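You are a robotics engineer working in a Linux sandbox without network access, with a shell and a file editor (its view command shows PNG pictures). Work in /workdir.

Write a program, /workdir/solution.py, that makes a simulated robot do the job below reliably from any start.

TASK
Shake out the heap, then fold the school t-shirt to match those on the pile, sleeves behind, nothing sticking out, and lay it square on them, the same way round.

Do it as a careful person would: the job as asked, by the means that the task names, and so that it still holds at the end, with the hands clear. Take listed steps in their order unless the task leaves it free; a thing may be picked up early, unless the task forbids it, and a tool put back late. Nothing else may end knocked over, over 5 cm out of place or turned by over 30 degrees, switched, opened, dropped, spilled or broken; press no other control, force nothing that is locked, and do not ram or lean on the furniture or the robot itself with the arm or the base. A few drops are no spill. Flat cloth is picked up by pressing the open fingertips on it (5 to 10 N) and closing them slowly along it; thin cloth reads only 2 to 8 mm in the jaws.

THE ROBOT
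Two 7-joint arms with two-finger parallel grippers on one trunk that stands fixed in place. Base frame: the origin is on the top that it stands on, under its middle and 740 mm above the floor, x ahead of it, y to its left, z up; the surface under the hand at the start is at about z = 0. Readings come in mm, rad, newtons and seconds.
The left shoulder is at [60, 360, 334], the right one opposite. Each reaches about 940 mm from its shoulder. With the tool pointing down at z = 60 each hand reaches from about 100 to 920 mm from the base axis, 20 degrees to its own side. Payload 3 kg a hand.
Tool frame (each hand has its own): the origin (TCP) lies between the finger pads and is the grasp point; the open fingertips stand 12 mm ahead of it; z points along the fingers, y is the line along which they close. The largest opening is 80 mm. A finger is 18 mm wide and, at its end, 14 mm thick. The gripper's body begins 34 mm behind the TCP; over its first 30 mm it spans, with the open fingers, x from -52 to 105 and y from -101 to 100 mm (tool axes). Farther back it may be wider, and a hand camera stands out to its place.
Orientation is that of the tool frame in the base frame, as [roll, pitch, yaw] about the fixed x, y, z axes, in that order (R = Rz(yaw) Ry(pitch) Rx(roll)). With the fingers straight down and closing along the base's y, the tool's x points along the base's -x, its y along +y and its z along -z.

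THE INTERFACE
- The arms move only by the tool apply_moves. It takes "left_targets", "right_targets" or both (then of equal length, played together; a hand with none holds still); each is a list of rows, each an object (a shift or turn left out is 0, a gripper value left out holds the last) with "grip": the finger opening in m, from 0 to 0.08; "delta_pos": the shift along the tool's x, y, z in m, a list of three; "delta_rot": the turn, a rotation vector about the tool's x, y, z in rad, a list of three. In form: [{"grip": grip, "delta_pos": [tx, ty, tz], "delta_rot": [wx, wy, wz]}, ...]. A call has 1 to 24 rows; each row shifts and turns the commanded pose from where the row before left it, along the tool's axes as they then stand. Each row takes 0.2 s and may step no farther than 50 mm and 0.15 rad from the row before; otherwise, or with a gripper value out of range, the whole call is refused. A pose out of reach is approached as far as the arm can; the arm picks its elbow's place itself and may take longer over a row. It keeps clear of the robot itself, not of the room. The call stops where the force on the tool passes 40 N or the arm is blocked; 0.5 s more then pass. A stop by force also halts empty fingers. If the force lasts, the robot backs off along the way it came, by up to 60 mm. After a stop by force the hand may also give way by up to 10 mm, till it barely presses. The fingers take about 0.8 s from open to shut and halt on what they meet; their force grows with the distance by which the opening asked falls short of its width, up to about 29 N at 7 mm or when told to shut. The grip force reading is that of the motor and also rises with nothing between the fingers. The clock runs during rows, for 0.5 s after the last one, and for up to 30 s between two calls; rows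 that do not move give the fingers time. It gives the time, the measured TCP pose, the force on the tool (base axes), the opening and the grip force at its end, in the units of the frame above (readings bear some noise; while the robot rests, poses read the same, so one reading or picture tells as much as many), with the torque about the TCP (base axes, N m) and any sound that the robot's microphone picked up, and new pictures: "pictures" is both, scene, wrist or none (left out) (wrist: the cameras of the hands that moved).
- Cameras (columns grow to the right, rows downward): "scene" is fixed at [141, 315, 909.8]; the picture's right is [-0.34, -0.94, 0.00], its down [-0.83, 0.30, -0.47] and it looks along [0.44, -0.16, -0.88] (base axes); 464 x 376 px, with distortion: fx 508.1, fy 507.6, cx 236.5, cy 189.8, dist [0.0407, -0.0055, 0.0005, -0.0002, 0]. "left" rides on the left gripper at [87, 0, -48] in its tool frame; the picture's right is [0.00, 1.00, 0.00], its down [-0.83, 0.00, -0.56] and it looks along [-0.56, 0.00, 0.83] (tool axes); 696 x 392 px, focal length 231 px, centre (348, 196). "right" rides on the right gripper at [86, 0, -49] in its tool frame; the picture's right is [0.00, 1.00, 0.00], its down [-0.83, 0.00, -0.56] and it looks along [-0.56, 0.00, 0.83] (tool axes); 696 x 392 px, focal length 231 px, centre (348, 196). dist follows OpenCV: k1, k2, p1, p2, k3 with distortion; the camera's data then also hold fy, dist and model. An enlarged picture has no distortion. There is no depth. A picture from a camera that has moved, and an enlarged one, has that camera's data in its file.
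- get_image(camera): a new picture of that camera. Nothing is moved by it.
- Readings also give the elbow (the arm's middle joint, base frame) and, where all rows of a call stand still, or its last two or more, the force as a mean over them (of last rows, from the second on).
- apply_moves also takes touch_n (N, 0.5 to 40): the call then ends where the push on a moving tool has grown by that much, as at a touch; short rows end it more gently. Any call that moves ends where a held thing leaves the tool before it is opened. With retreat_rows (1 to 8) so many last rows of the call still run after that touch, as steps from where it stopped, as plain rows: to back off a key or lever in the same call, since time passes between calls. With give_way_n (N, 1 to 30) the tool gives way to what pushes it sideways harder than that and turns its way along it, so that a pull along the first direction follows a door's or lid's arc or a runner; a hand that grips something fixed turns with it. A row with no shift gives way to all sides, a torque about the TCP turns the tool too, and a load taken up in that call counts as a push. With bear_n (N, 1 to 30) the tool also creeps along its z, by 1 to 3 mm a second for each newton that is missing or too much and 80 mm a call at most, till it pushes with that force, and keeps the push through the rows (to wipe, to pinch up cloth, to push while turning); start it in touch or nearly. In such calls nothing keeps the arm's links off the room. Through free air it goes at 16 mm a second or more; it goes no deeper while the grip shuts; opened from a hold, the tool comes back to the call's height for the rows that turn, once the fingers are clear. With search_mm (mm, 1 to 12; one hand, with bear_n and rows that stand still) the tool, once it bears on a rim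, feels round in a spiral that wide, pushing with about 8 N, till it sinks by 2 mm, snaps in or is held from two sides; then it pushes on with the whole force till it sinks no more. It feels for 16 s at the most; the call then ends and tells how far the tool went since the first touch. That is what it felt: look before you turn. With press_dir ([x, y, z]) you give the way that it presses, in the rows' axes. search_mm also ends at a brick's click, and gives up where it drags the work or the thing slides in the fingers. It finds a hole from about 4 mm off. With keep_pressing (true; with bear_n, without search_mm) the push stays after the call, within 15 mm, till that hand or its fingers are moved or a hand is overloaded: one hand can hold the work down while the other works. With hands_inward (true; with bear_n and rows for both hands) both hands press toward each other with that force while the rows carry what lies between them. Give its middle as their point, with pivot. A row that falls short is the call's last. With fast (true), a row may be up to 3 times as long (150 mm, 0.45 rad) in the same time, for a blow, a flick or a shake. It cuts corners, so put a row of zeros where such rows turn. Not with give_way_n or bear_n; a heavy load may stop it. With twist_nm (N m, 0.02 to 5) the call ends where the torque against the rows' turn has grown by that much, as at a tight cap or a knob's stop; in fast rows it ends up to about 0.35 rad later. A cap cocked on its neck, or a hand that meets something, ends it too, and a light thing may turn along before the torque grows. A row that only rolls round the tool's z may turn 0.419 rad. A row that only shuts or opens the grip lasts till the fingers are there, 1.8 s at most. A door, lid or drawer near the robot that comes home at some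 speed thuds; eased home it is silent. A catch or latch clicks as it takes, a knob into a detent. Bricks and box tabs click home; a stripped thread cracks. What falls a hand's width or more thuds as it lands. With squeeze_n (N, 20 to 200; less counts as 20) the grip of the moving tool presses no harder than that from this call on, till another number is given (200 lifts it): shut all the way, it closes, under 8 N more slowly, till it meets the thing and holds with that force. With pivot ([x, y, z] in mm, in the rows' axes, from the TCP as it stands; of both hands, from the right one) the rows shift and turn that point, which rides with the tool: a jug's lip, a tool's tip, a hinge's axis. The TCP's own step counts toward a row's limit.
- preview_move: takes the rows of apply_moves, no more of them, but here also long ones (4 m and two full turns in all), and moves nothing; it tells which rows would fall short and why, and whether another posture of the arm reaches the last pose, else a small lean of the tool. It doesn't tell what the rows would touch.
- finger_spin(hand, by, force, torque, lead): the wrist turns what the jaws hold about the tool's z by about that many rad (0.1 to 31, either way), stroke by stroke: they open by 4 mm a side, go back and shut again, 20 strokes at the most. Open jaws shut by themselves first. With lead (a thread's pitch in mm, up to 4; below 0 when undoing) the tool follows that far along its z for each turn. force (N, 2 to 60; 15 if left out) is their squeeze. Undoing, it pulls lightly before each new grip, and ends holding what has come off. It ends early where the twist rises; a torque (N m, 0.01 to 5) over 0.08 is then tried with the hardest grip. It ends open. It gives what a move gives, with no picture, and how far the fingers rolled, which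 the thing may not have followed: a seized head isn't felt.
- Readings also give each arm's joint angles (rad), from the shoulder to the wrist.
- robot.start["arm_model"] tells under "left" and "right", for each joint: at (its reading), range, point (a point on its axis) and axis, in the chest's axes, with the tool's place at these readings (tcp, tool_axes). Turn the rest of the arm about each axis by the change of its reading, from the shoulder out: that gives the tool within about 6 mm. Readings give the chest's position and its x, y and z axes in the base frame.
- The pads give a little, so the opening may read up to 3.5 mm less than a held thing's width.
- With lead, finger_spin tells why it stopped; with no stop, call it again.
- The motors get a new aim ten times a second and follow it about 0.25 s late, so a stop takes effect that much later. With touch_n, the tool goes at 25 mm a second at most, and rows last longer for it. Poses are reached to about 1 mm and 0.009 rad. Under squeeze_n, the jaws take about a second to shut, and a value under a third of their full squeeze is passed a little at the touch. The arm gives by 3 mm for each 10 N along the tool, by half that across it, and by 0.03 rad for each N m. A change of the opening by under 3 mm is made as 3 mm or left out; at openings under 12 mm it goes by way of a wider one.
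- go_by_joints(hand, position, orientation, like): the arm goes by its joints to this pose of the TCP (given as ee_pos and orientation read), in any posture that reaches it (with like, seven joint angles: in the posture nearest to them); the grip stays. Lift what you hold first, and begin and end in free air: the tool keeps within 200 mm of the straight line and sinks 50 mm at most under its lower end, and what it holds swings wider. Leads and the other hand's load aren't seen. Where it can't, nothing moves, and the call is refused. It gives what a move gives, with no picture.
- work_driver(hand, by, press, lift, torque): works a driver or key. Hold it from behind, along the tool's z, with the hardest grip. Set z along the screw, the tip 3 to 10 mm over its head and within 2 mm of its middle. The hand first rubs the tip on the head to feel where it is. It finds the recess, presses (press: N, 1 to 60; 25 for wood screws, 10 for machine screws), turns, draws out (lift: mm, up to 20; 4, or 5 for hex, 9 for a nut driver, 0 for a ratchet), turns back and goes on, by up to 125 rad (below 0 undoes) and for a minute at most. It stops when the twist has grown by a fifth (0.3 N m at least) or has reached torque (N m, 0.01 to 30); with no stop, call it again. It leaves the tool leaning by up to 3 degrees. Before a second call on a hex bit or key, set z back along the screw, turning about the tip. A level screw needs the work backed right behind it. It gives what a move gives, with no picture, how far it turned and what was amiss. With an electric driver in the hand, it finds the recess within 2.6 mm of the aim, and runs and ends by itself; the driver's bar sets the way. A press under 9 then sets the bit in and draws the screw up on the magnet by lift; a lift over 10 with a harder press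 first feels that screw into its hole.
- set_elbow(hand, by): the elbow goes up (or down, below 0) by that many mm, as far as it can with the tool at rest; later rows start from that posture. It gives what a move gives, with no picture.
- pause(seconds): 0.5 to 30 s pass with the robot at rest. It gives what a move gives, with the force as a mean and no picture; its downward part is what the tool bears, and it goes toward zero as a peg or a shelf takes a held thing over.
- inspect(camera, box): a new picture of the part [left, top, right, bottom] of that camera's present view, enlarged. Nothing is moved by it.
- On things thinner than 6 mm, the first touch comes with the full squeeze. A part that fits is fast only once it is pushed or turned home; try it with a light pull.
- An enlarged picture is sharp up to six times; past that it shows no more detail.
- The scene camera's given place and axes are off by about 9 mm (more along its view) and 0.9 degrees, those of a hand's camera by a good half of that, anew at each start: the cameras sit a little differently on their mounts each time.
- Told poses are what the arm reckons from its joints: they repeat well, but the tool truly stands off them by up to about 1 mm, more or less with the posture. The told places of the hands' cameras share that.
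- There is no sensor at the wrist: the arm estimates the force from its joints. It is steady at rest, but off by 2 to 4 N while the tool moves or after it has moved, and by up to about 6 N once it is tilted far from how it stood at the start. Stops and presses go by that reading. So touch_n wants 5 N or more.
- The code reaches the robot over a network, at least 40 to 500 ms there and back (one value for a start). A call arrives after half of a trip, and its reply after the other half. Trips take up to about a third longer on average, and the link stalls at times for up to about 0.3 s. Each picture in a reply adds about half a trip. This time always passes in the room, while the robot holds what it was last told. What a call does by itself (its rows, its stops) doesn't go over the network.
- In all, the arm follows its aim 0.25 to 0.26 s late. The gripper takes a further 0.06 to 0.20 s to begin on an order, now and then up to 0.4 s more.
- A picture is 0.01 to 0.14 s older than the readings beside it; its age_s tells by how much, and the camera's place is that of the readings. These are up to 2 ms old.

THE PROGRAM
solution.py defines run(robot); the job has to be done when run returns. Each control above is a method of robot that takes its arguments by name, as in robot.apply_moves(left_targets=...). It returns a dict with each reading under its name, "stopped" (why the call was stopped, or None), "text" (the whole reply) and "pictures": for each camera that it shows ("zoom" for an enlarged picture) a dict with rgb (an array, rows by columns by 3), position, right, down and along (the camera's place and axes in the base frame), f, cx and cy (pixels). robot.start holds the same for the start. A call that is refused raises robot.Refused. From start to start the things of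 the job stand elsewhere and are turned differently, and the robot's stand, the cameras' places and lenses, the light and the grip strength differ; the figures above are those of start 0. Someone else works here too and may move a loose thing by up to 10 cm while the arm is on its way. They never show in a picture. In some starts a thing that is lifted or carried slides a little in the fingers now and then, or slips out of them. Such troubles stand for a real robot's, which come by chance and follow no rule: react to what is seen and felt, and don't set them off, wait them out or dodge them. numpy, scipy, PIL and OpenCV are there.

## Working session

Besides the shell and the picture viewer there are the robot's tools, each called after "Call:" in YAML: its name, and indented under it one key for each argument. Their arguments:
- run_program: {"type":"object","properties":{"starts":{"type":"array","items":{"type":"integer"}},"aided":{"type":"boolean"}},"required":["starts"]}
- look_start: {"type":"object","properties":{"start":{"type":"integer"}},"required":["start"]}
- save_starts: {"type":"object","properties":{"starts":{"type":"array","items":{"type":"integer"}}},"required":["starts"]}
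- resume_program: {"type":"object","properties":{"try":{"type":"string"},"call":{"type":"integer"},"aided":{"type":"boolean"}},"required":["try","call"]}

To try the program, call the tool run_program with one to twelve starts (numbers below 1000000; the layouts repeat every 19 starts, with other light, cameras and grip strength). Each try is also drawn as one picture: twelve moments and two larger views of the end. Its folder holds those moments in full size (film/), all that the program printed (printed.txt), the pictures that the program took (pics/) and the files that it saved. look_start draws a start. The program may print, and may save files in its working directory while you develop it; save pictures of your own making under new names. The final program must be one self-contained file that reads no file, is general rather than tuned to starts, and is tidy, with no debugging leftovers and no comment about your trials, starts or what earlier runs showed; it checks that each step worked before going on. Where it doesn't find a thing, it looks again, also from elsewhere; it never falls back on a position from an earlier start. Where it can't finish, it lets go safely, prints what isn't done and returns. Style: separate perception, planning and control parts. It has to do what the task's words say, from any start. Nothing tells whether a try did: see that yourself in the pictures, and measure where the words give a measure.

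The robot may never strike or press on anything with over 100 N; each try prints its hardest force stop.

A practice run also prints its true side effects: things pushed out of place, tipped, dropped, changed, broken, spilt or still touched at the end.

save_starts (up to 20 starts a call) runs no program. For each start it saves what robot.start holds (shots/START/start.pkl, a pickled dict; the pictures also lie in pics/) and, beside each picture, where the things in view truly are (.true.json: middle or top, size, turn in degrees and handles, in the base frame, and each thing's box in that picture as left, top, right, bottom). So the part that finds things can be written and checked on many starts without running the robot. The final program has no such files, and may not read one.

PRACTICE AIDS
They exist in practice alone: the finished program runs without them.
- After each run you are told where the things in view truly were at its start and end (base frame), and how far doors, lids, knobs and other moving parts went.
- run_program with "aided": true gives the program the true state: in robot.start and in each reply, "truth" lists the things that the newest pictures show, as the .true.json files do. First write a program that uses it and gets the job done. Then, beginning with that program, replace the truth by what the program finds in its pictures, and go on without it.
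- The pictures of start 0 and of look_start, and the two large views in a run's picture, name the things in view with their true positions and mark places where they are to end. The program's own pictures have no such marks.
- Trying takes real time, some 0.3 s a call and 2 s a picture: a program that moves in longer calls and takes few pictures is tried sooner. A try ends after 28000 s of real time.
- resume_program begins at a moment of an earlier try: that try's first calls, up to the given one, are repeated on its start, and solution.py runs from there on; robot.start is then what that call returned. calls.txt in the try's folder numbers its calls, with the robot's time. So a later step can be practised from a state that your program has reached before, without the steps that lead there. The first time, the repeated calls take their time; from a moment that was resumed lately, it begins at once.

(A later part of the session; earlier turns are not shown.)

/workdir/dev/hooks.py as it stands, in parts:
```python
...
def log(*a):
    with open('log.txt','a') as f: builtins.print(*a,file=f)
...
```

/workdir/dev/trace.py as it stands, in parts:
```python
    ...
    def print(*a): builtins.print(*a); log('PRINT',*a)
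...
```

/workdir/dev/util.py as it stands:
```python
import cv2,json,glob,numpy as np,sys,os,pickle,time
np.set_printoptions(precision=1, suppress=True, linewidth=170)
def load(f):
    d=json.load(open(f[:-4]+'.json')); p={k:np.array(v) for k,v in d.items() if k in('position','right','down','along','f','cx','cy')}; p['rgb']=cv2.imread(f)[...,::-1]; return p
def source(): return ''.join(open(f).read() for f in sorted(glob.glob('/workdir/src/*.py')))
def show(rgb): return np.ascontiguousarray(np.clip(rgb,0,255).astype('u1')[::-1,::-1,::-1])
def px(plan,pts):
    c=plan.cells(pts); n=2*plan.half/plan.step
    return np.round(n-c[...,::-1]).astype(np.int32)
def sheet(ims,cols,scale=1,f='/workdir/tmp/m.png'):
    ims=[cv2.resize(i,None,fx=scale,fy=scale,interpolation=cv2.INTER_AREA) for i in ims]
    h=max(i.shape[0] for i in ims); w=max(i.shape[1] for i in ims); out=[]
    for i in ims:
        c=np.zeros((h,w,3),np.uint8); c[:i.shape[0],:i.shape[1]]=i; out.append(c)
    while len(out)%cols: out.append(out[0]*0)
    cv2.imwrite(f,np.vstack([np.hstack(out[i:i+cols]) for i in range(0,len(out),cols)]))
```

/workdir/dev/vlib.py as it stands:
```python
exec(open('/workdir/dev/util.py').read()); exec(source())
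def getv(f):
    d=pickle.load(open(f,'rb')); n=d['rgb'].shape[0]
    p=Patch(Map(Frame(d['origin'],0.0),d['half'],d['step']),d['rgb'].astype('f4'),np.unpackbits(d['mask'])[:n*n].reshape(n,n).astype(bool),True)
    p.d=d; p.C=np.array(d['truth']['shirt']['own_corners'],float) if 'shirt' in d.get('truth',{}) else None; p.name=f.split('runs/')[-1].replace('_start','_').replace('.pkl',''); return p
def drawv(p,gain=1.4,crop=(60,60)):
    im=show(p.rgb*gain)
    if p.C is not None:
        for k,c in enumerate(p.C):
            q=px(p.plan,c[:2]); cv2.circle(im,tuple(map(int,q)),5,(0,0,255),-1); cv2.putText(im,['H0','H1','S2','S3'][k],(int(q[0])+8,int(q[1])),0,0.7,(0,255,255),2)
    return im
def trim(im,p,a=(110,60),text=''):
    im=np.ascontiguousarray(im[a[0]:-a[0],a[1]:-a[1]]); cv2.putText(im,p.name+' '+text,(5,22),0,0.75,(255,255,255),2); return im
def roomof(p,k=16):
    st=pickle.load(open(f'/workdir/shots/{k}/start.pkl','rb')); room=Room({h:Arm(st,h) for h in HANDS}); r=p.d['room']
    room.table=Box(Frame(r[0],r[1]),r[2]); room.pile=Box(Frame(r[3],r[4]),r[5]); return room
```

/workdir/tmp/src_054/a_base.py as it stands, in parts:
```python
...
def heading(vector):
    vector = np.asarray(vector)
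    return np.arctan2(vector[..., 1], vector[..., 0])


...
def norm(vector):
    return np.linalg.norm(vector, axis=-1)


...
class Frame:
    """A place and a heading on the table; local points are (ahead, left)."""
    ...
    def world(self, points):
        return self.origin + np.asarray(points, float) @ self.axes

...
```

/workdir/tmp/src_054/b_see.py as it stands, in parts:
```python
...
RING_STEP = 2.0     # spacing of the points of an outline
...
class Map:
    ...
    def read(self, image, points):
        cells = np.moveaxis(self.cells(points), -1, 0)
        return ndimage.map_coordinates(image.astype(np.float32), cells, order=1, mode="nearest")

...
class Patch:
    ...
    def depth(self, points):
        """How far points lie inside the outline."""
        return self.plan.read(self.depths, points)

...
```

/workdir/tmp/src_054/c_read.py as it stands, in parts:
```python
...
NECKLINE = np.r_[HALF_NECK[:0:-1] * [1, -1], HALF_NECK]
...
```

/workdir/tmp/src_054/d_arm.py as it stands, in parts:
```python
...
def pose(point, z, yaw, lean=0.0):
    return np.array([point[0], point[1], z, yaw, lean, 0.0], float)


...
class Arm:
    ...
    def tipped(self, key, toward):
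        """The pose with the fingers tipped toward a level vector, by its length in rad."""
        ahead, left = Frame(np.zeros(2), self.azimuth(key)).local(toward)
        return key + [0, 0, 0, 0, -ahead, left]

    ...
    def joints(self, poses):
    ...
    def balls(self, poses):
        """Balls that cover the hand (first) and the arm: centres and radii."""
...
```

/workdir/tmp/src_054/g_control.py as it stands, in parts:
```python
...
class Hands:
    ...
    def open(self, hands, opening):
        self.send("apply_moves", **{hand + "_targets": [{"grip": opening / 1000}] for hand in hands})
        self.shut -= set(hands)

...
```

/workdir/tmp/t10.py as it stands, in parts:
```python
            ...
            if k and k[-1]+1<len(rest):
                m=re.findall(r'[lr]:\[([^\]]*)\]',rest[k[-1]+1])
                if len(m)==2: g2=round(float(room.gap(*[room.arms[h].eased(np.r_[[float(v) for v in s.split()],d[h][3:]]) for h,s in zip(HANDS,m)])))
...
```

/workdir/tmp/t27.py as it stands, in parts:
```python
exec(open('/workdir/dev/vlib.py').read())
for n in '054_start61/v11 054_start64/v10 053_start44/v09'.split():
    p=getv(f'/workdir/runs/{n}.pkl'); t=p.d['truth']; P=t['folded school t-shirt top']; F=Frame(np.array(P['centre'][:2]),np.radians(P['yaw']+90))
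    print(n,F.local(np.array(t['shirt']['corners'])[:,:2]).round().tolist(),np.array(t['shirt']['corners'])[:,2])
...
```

View /workdir/tmp/m1.png

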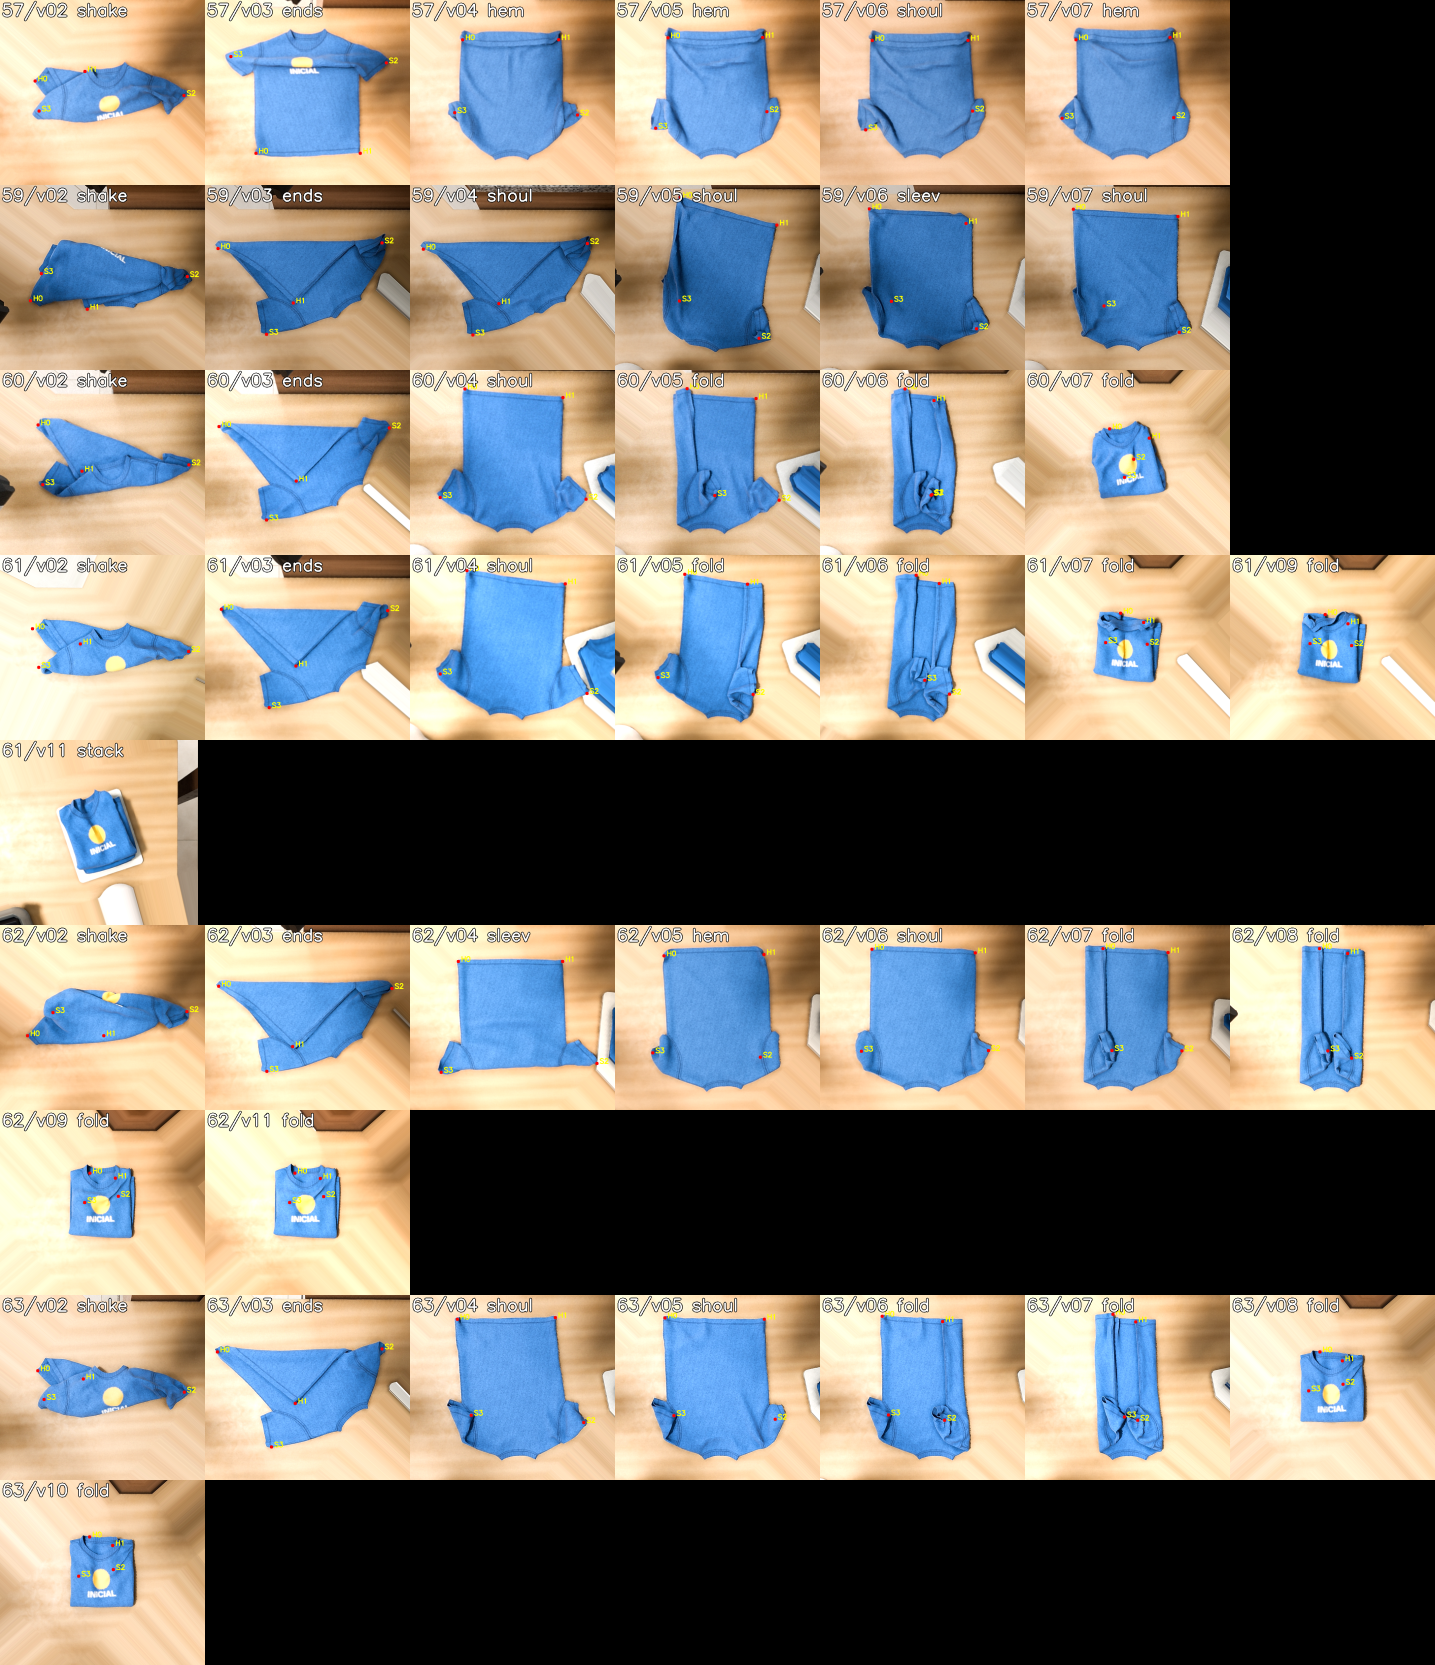

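View /workdir/tmp/m2.png

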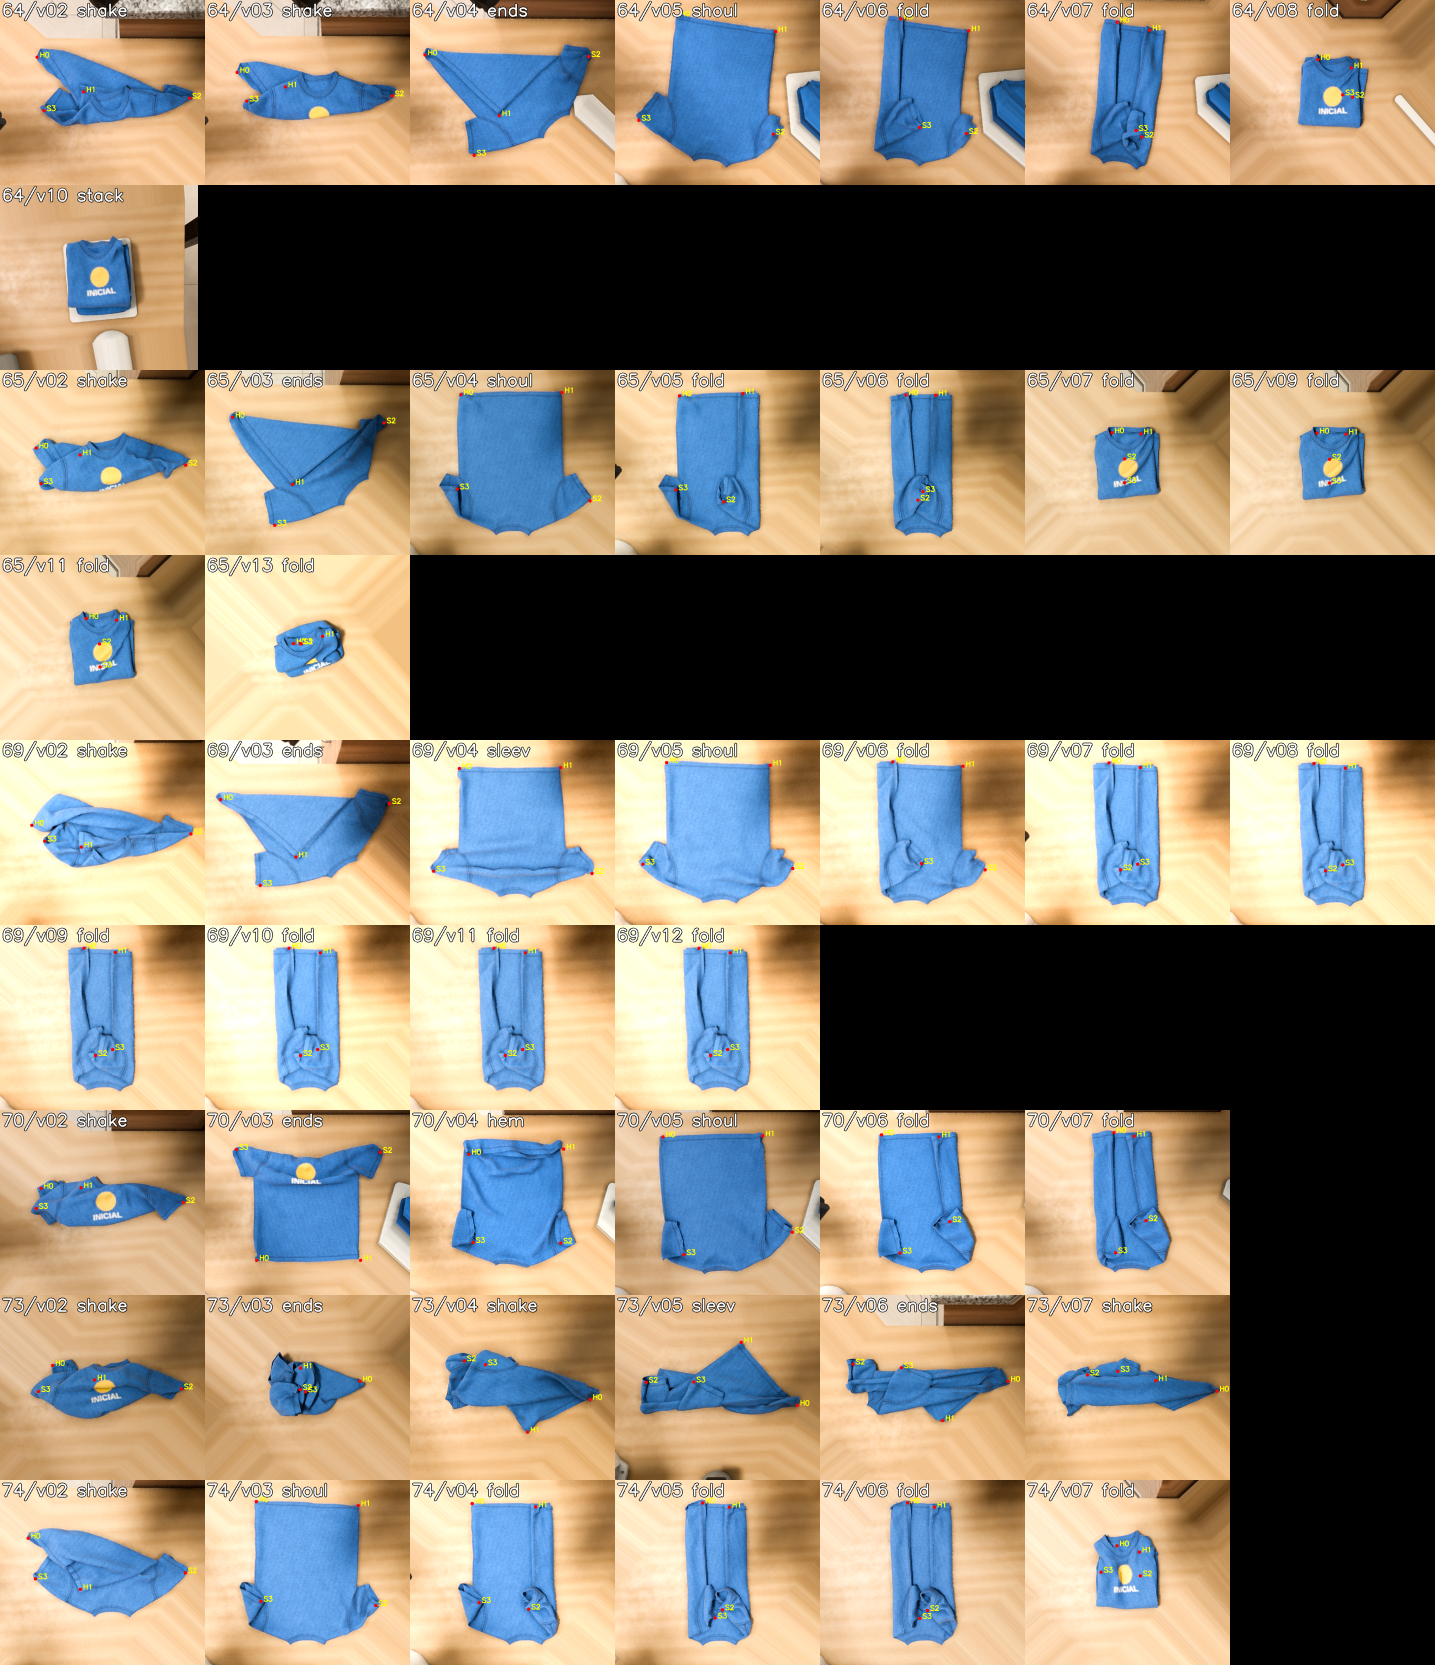

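```bash
cd /workdir; cat > tmp/gr.py <<'EOF'
# grips (from the log) drawn on the view before them: cols scale RUN_startK/vNN...
exec(open('/workdir/dev/vlib.py').read()); import re
ims=[]
for n in sys.argv[3:]:
    p=getv(f'/workdir/runs/{n}.pkl'); im=drawv(p,1.25); L=open(f'/workdir/runs/{n[:-4]}/log.txt').read(); L=L[L.index('LOOK '+n[-3:]):].split('\n')[1:]
    prev=None
    for l in L:
        if l.startswith('LOOK'): break
        if 'bear_n' in l:
            for h,x,w in re.findall(r'([lr]):\[([^\]]*)\] F\[[^\]]*\] w([\d.]+)',l):
                b=np.array(x.split(),float)[:2]; m=re.search(h+r':\[([^\]]*)\]',prev); a=np.array(m.group(1).split(),float)[:2]
                cv2.arrowedLine(im,tuple(px(p.plan,2*a-b).tolist()),tuple(px(p.plan,b).tolist()),(0,255,0) if float(w)>1.7 else (0,0,255),2); cv2.putText(im,w,tuple(px(p.plan,b).tolist()),0,0.5,(255,255,255),1)
        if l.startswith('#'): prev=l
    c=im.shape[0]//2; im=np.ascontiguousarray(im[c-270:c+270,c-310:c+310]); cv2.putText(im,p.name,(4,16),0,0.55,(0,0,0),2); ims.append(im)
sheet(ims,int(sys.argv[1]),float(sys.argv[2]))
EOF
python3 tmp/gr.py 3 0.8 054_start57/v05 054_start57/v06 054_start59/v03 054_start59/v04 054_start73/v02 054_start57/v03; grep -A3 "LOOK v0[4-7]" runs/054_start57/log.txt | grep SHIRT;  grep -A3 "LOOK v0[5-7]" runs/054_start59/log.txt | grep SHIRT; grep -A45 plan_lift runs/054_start65/log.txt | grep -E "^#|PREV|PRINT" | sed 's/array//g; s/ \+/ /g' | cut -c1-220 | sed -n '14,32p'
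```

```text
   SHIRT hem [612.8  28.4] -0.02 w 310 L 385 face -1 flat False corners [6, 9] neck -5 sleeves [-248.5  188. ] [-254.  -213.4]
   SHIRT hem [611.7  28.9] 0.01 w 305 L 384 face -1 flat False corners [2, 8] neck -3 sleeves [-290.6  199.1] [-318.5 -164.7]
   SHIRT hem [611.4  28.7] 0.01 w 309 L 376 face -1 flat False corners [4, 7] neck -3 sleeves [-287.8  182.5] [-296.8 -171.5]
   SHIRT hem [617.6  22.3] 0.01 w 305 L 389 face -1 flat False corners [2, 11] neck -6 sleeves [-261.3  206.6] [-317.  -176.5]
   SHIRT hem [596.2  45.3] -0.23 w 299 L 422 face -1 flat False corners [8, 8] neck -5 sleeves [-361.4  120.3] [-346.9 -208.2]
   SHIRT hem [613.8  81.3] -0.02 w 311 L 417 face -1 flat False corners [6, 24] neck -12 sleeves [-375.9  121.5] [-344.6 -207.4]
   SHIRT hem [586.8  58.9] -0.04 w 312 L 416 face -1 flat False corners [4, 7] neck -1 sleeves [-375.8  123.3] [-348.1 -203.6]
#114 apply t=282/1118 l:[353 604 421] F[0 0 1] w79.9 q[-2.6 1.1 2.3 2.3 -0.7 1.7 0.7] r:[478 36 440] F[ 1 1 -2] w79.9 q 
#117 go_by ['hand'] t=290/1129 l:[353 605 420] F[ 1 -1 1] w79.9 q 
#118 apply t=293/1133 l:[351 604 420] F[-1 0 0] w79.9 q r:[ 339 -507 440] F[ 0 1 -1] w79.9 q 
#121 apply t=302/1148 l:[530 86 98] F[ 0 -2 2] w56.8 q[ 2.4 -1.1 -1.8 2.1 -1.3 1.1 -0.2] r:[532 -61 95] F[0 1 0] w57.1 q 
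#122 apply t=303/1150 l:[531 86 179] F[-1 -1 2] w56.8 q[ 2.3 -1. -1.7 2.1 -1.1 1.2 -0.3] 
#123 go_by ['hand'] t=307/1156 l:[531 86 179] F[0 0 1] w56.8 q 
#124 apply t=309/1158 l:[529 86 97] F[0 0 2] w56.8 q r:[535 -62 96] F[ 1 1 -3] w57.1 q 
#125 apply t=310/1164 l:[529 86 26] F[ 0 -1 2] w56.8 q r:[534 -63 27] F[-1 1 -2] w57.1 q 
#126 apply ['bear_n'] t=312/1176 l:[529 86 24] F[ 0 -1 2] w56.8 q r:[533 -63 20] F[ 1 -1 -2] w57.1 q 
#127 apply ['bear_n'] t=313/1190 l:[531 88 21] F[0 0 2] w56.8 q r:[537 -65 18] F[ 1 2 -1] w57.1 q stopped in row 3 (right hand): the arm was blocked; the commanded pose is now the measured one
#128 apply t=314/1201 l:[530 88 28] F[1 0 0] w56.8 q r:[536 -66 26] F[ 0 1 -1] w57.1 q 
#129 apply t=315/1208 l:[530 88 28] F[1 0 0] w56.8 q r:[537 -66 26] F[ 0 1 -1] w57.1 q 
#130 apply t=316/1220 l:[530 88 104] F[0 0 0] w56.8 q r:[536 -65 101] F[-1 1 -3] w57.1 q 
#131 apply t=317/1226 l:[518 85 26] F[ 0 -2 1] w56.8 q r:[523 -63 27] F[ 0 3 -3] w57.1 q 
#132 apply ['bear_n'] t=319/1238 l:[518 86 24] F[ 0 -2 3] w56.8 q r:[522 -63 19] F[0 1 0] w57.1 q 
#133 apply ['bear_n'] t=321/1254 l:[509 89 20] F[-1 0 2] w12.9 q r:[515 -66 20] F[1 1 1] w18.2 q stopped in row 7 (right hand): the arm was blocked (hand on something outside); the commanded pose is now the measured one
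#134 apply t=322/1266 l:[504 88 29] F[0 0 1] w10.9 q r:[510 -65 29] F[ 0 2 -2] w10.2 q stopped in row 1 (right hand): the held thing left the tool; the commanded pose is now the measured one
PRINT Looking again: stopped in row 1 (right hand): the held thing left the tool; the commanded pose is now the measured one
#135 apply t=323/1273 l:[504 88 29] F[0 0 1] w10.9 q r:[510 -65 29] F[ 0 3 -2] w10.2 q 
```

View /workdir/tmp/m.png

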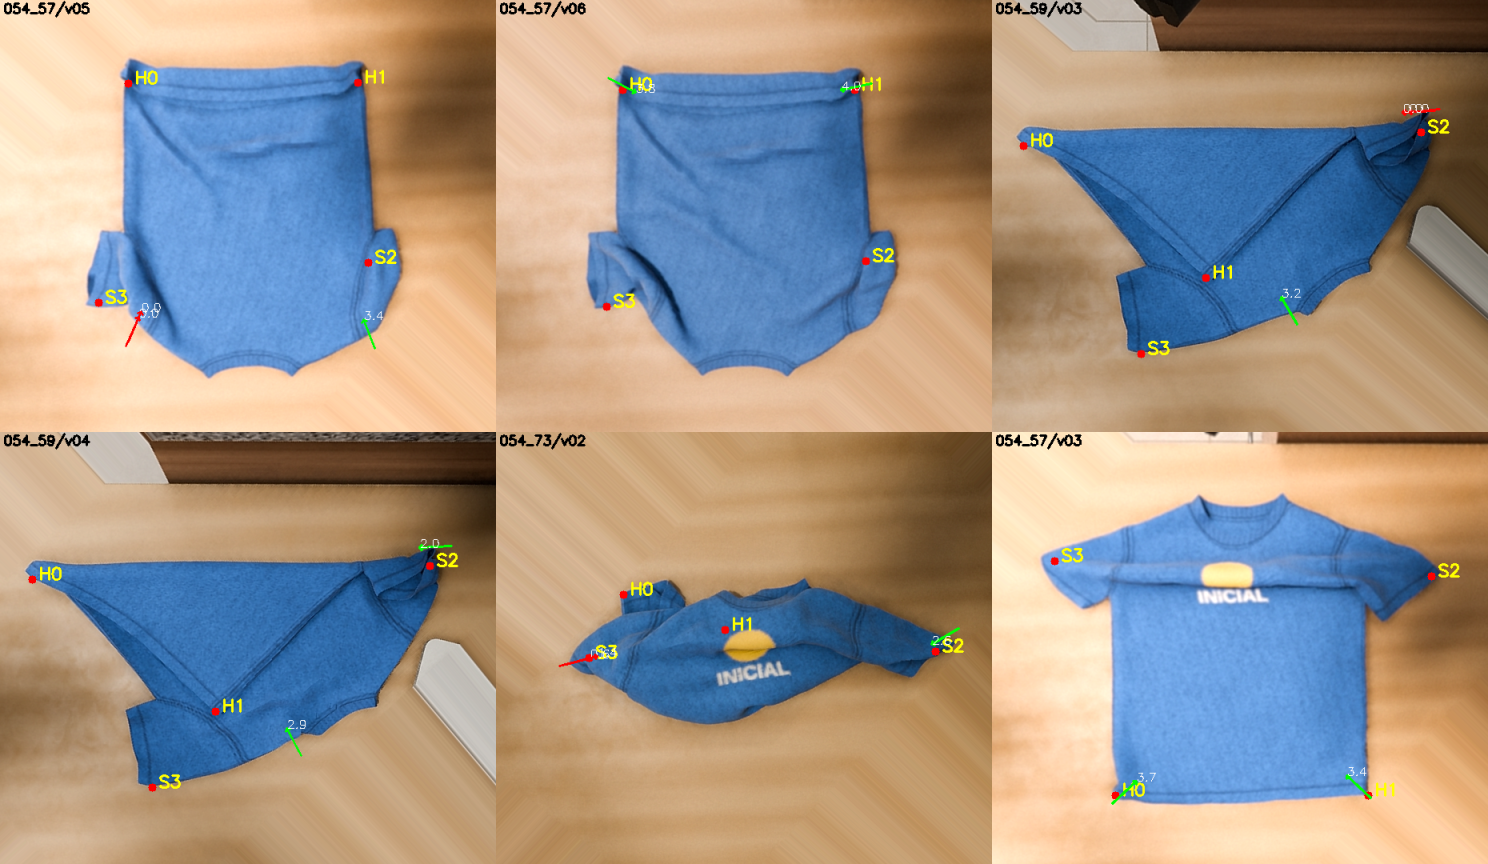

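```bash
cd /workdir; cat > tmp/t28.py <<'EOF'
exec(open('/workdir/dev/vlib.py').read())
p=getv('/workdir/runs/054_start63/v08.pkl'); room=roomof(p,6); A=room.arms
names=['tips','palm','endA','endB','cam','neck','flange','wr0','wr0b','f25b','f25','f50','f75','elbow','up1','up2']
for x in (440,520,580):
  for tilt,tip in ((0,0),(0.12,0),(0.3,0),(0.2,0.1),(0.2,0.2)):
    L=A['left'].tipped(pose((x,78),21,4.7),[-tilt,-tip]); R=A['right'].tipped(pose((x,-67),21,1.6),[-tilt,tip])
    (a,r),(b,_)=A['left'].balls(L),A['right'].balls(R); g=norm(a[:,None]-b[None])-r[:,None]-r; g[:7,:7]=99; i,j=np.unravel_index(g.argmin(),g.shape)
    print(x,tilt,tip,'gap',round(g.min()),names[i],names[j],'q2',A['left'].joints(L)[1].round(2))
for n in ('054_start59/v03','054_start57/v04','054_start57/v06','054_start57/v07'):
    p=getv(f'/workdir/runs/{n}.pkl'); patch=p
    def misfit(values):
        sloped = NECKLINE + 0.1 * np.tanh(values[3]) * np.maximum(np.abs(NECKLINE[:, 1:]) - 54, 0) * [1, 0]
        return np.r_[patch.depth(Frame(values[:2], values[2]).world(sloped)), values[3]]
    before, after = (np.roll(patch.ring, int(way * 58 / RING_STEP), 0)[::4] for way in (1, -1))
    guesses = np.c_[(before + after) / 2, heading(after - before) + np.pi / 2, np.zeros(len(before))]
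    guesses = sorted(guesses, key=lambda guess: np.abs(misfit(guess)[2:-3]).mean())[:8]
    print(n,p.d['truth']['shirt']['neck'],p.area)
    for g in guesses[:8:2]:
        f=optimize.least_squares(misfit, g, loss="soft_l1", f_scale=2, x_scale=[1, 1, 0.01, 0.1], max_nfev=20); print('  ',f.x.round(1),round(f.cost),np.abs(f.fun[4:-5]).mean().round(1),f.fun.round().astype(int))
EOF
python3 tmp/t28.py
```

```text
440 0 0 gap 70 flange wr0b q2 0.46
440 0.12 0 gap 67 flange wr0b q2 0.47
440 0.3 0 gap 63 wr0 wr0b q2 0.51
440 0.2 0.1 gap 96 neck wr0b q2 0.48
440 0.2 0.2 gap 99 tips tips q2 0.49
520 0 0 gap 61 wr0 wr0b q2 0.56
520 0.12 0 gap 56 wr0 wr0b q2 0.58
520 0.3 0 gap 49 wr0 wr0b q2 0.63
520 0.2 0.1 gap 88 wr0 wr0b q2 0.59
520 0.2 0.2 gap 99 tips tips q2 0.6
580 0 0 gap 51 wr0 wr0b q2 0.65
580 0.12 0 gap 46 wr0 wr0b q2 0.68
580 0.3 0 gap 40 wr0 wr0b q2 0.74
580 0.2 0.1 gap 79 wr0 wr0b q2 0.7
580 0.2 0.2 gap 99 tips tips q2 0.69
054_start59/v03 [364.0, -124.0, 2.0] 91166.0
   [ 432.2 -189.6    1.    -1. ] 79 3.2 [-1  3  6  3 -1 -4 -9 -9 -4  3  4  4 -1  0  2  1 -1 -2 -1  3  2 -1]
   [317.2 -39.    0.4  -1.1] 116 2.9 [  4   5   0  -1   0   1  -1  -1  -3   1   1  -1  -5  -9 -10  -4  -1   3   7  11  14  -1]
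   [ 366.7 -128.2    0.7   -0.2] 93 4.3 [ 3  0 -1 -3 -4 -6 -8  0  7  7  5  5  2  1 -2 -4 -4 -4 -3  0  2  0]
   [ 443.7 -197.8    1.    -0.7] 104 4.3 [-4  4  5  5  2 -2 -7 -6 -3  3  4  2 -4 -8 -7  3  4  2 -2 -1  4 -1]
054_start57/v04 [235.0, 25.0, 2.0] 114610.0
   [230.5  28.3   0.    1.1] 120 3.0 [-11  -4   0   1  -1  -3  -3   4   4   5   4   5   4   3   0  -2   0  -1  -3 -10 -16   1]
   [230.   28.1   0.    3.1] 111 2.8 [-10  -4   0   1  -1  -3  -3   4   4   4   4   5   3   2  -1  -2   0   0  -3  -9 -15   3]
   [230.1  29.5  -0.    2.1] 111 2.9 [-11  -4  -1   0  -2  -4  -3   3   3   4   4   5   4   4  -1  -1   1   0  -3  -9 -14   2]
   [ 290.7 -113.3    0.8   -0. ] 233 4.5 [-34 -15  -2  17  12   6  -3  -4  -4   2   7   6   1  -4  -6  -2   1   2   6   0 -12   0]
054_start57/v06 [244.0, 20.0, 2.0] 112973.0
   [237.6  23.2  -0.    1.6] 117 1.6 [ -6  -4   0   1   0  -1   1  -1  -1   2   3   4   2   1   2   1   1  -2  -7 -14 -24   2]
   [237.5  23.6  -0.    1.6] 120 1.8 [ -8  -5  -1   1  -1  -1   1  -2  -1   2   3   4   2   2   2   1   1  -2  -7 -13 -24   2]
   [237.5  22.4  -0.    1.8] 114 1.6 [ -7  -5  -1   1   0  -1   0  -1  -1   2   3   4   1   0   3   2   2  -1  -7 -13 -23   2]
   [264.8 -79.7   0.5  -0.3] 179 4.5 [-21 -11  -6   2   4   1  -5  -5  -2   6  11  11   6   2   4   2   0  -3  -7  -7  -5   0]
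054_start57/v07 [238.0, 10.0, 2.0] 118887.0
   [229.4  11.4   0.    0.5] 22 1.4 [ 0  1  1  2  0 -2 -2 -1 -2  0  0  0 -2 -2  3  2  2  2  1 -1 -3  0]
   [229.5  11.7   0.    0.5] 21 1.4 [ 0  1  1  2  0 -2 -2 -1 -2  0  0  0 -2 -2  3  2  2  2  1  0 -2  1]
   [229.1  15.6  -0.    0.5] 20 1.2 [-1  1  2  2  0 -1  1 -4 -4 -2  0  1  0  1  1  0  1  1  0  0 -2  1]
   [255.  -90.5   0.5   1.4] 173 3.8 [-26 -14  -4   6   6   3  -4  -4   1   7   9   8   2  -2  -1   0  -2  -4  -4  -2   6   1]
```

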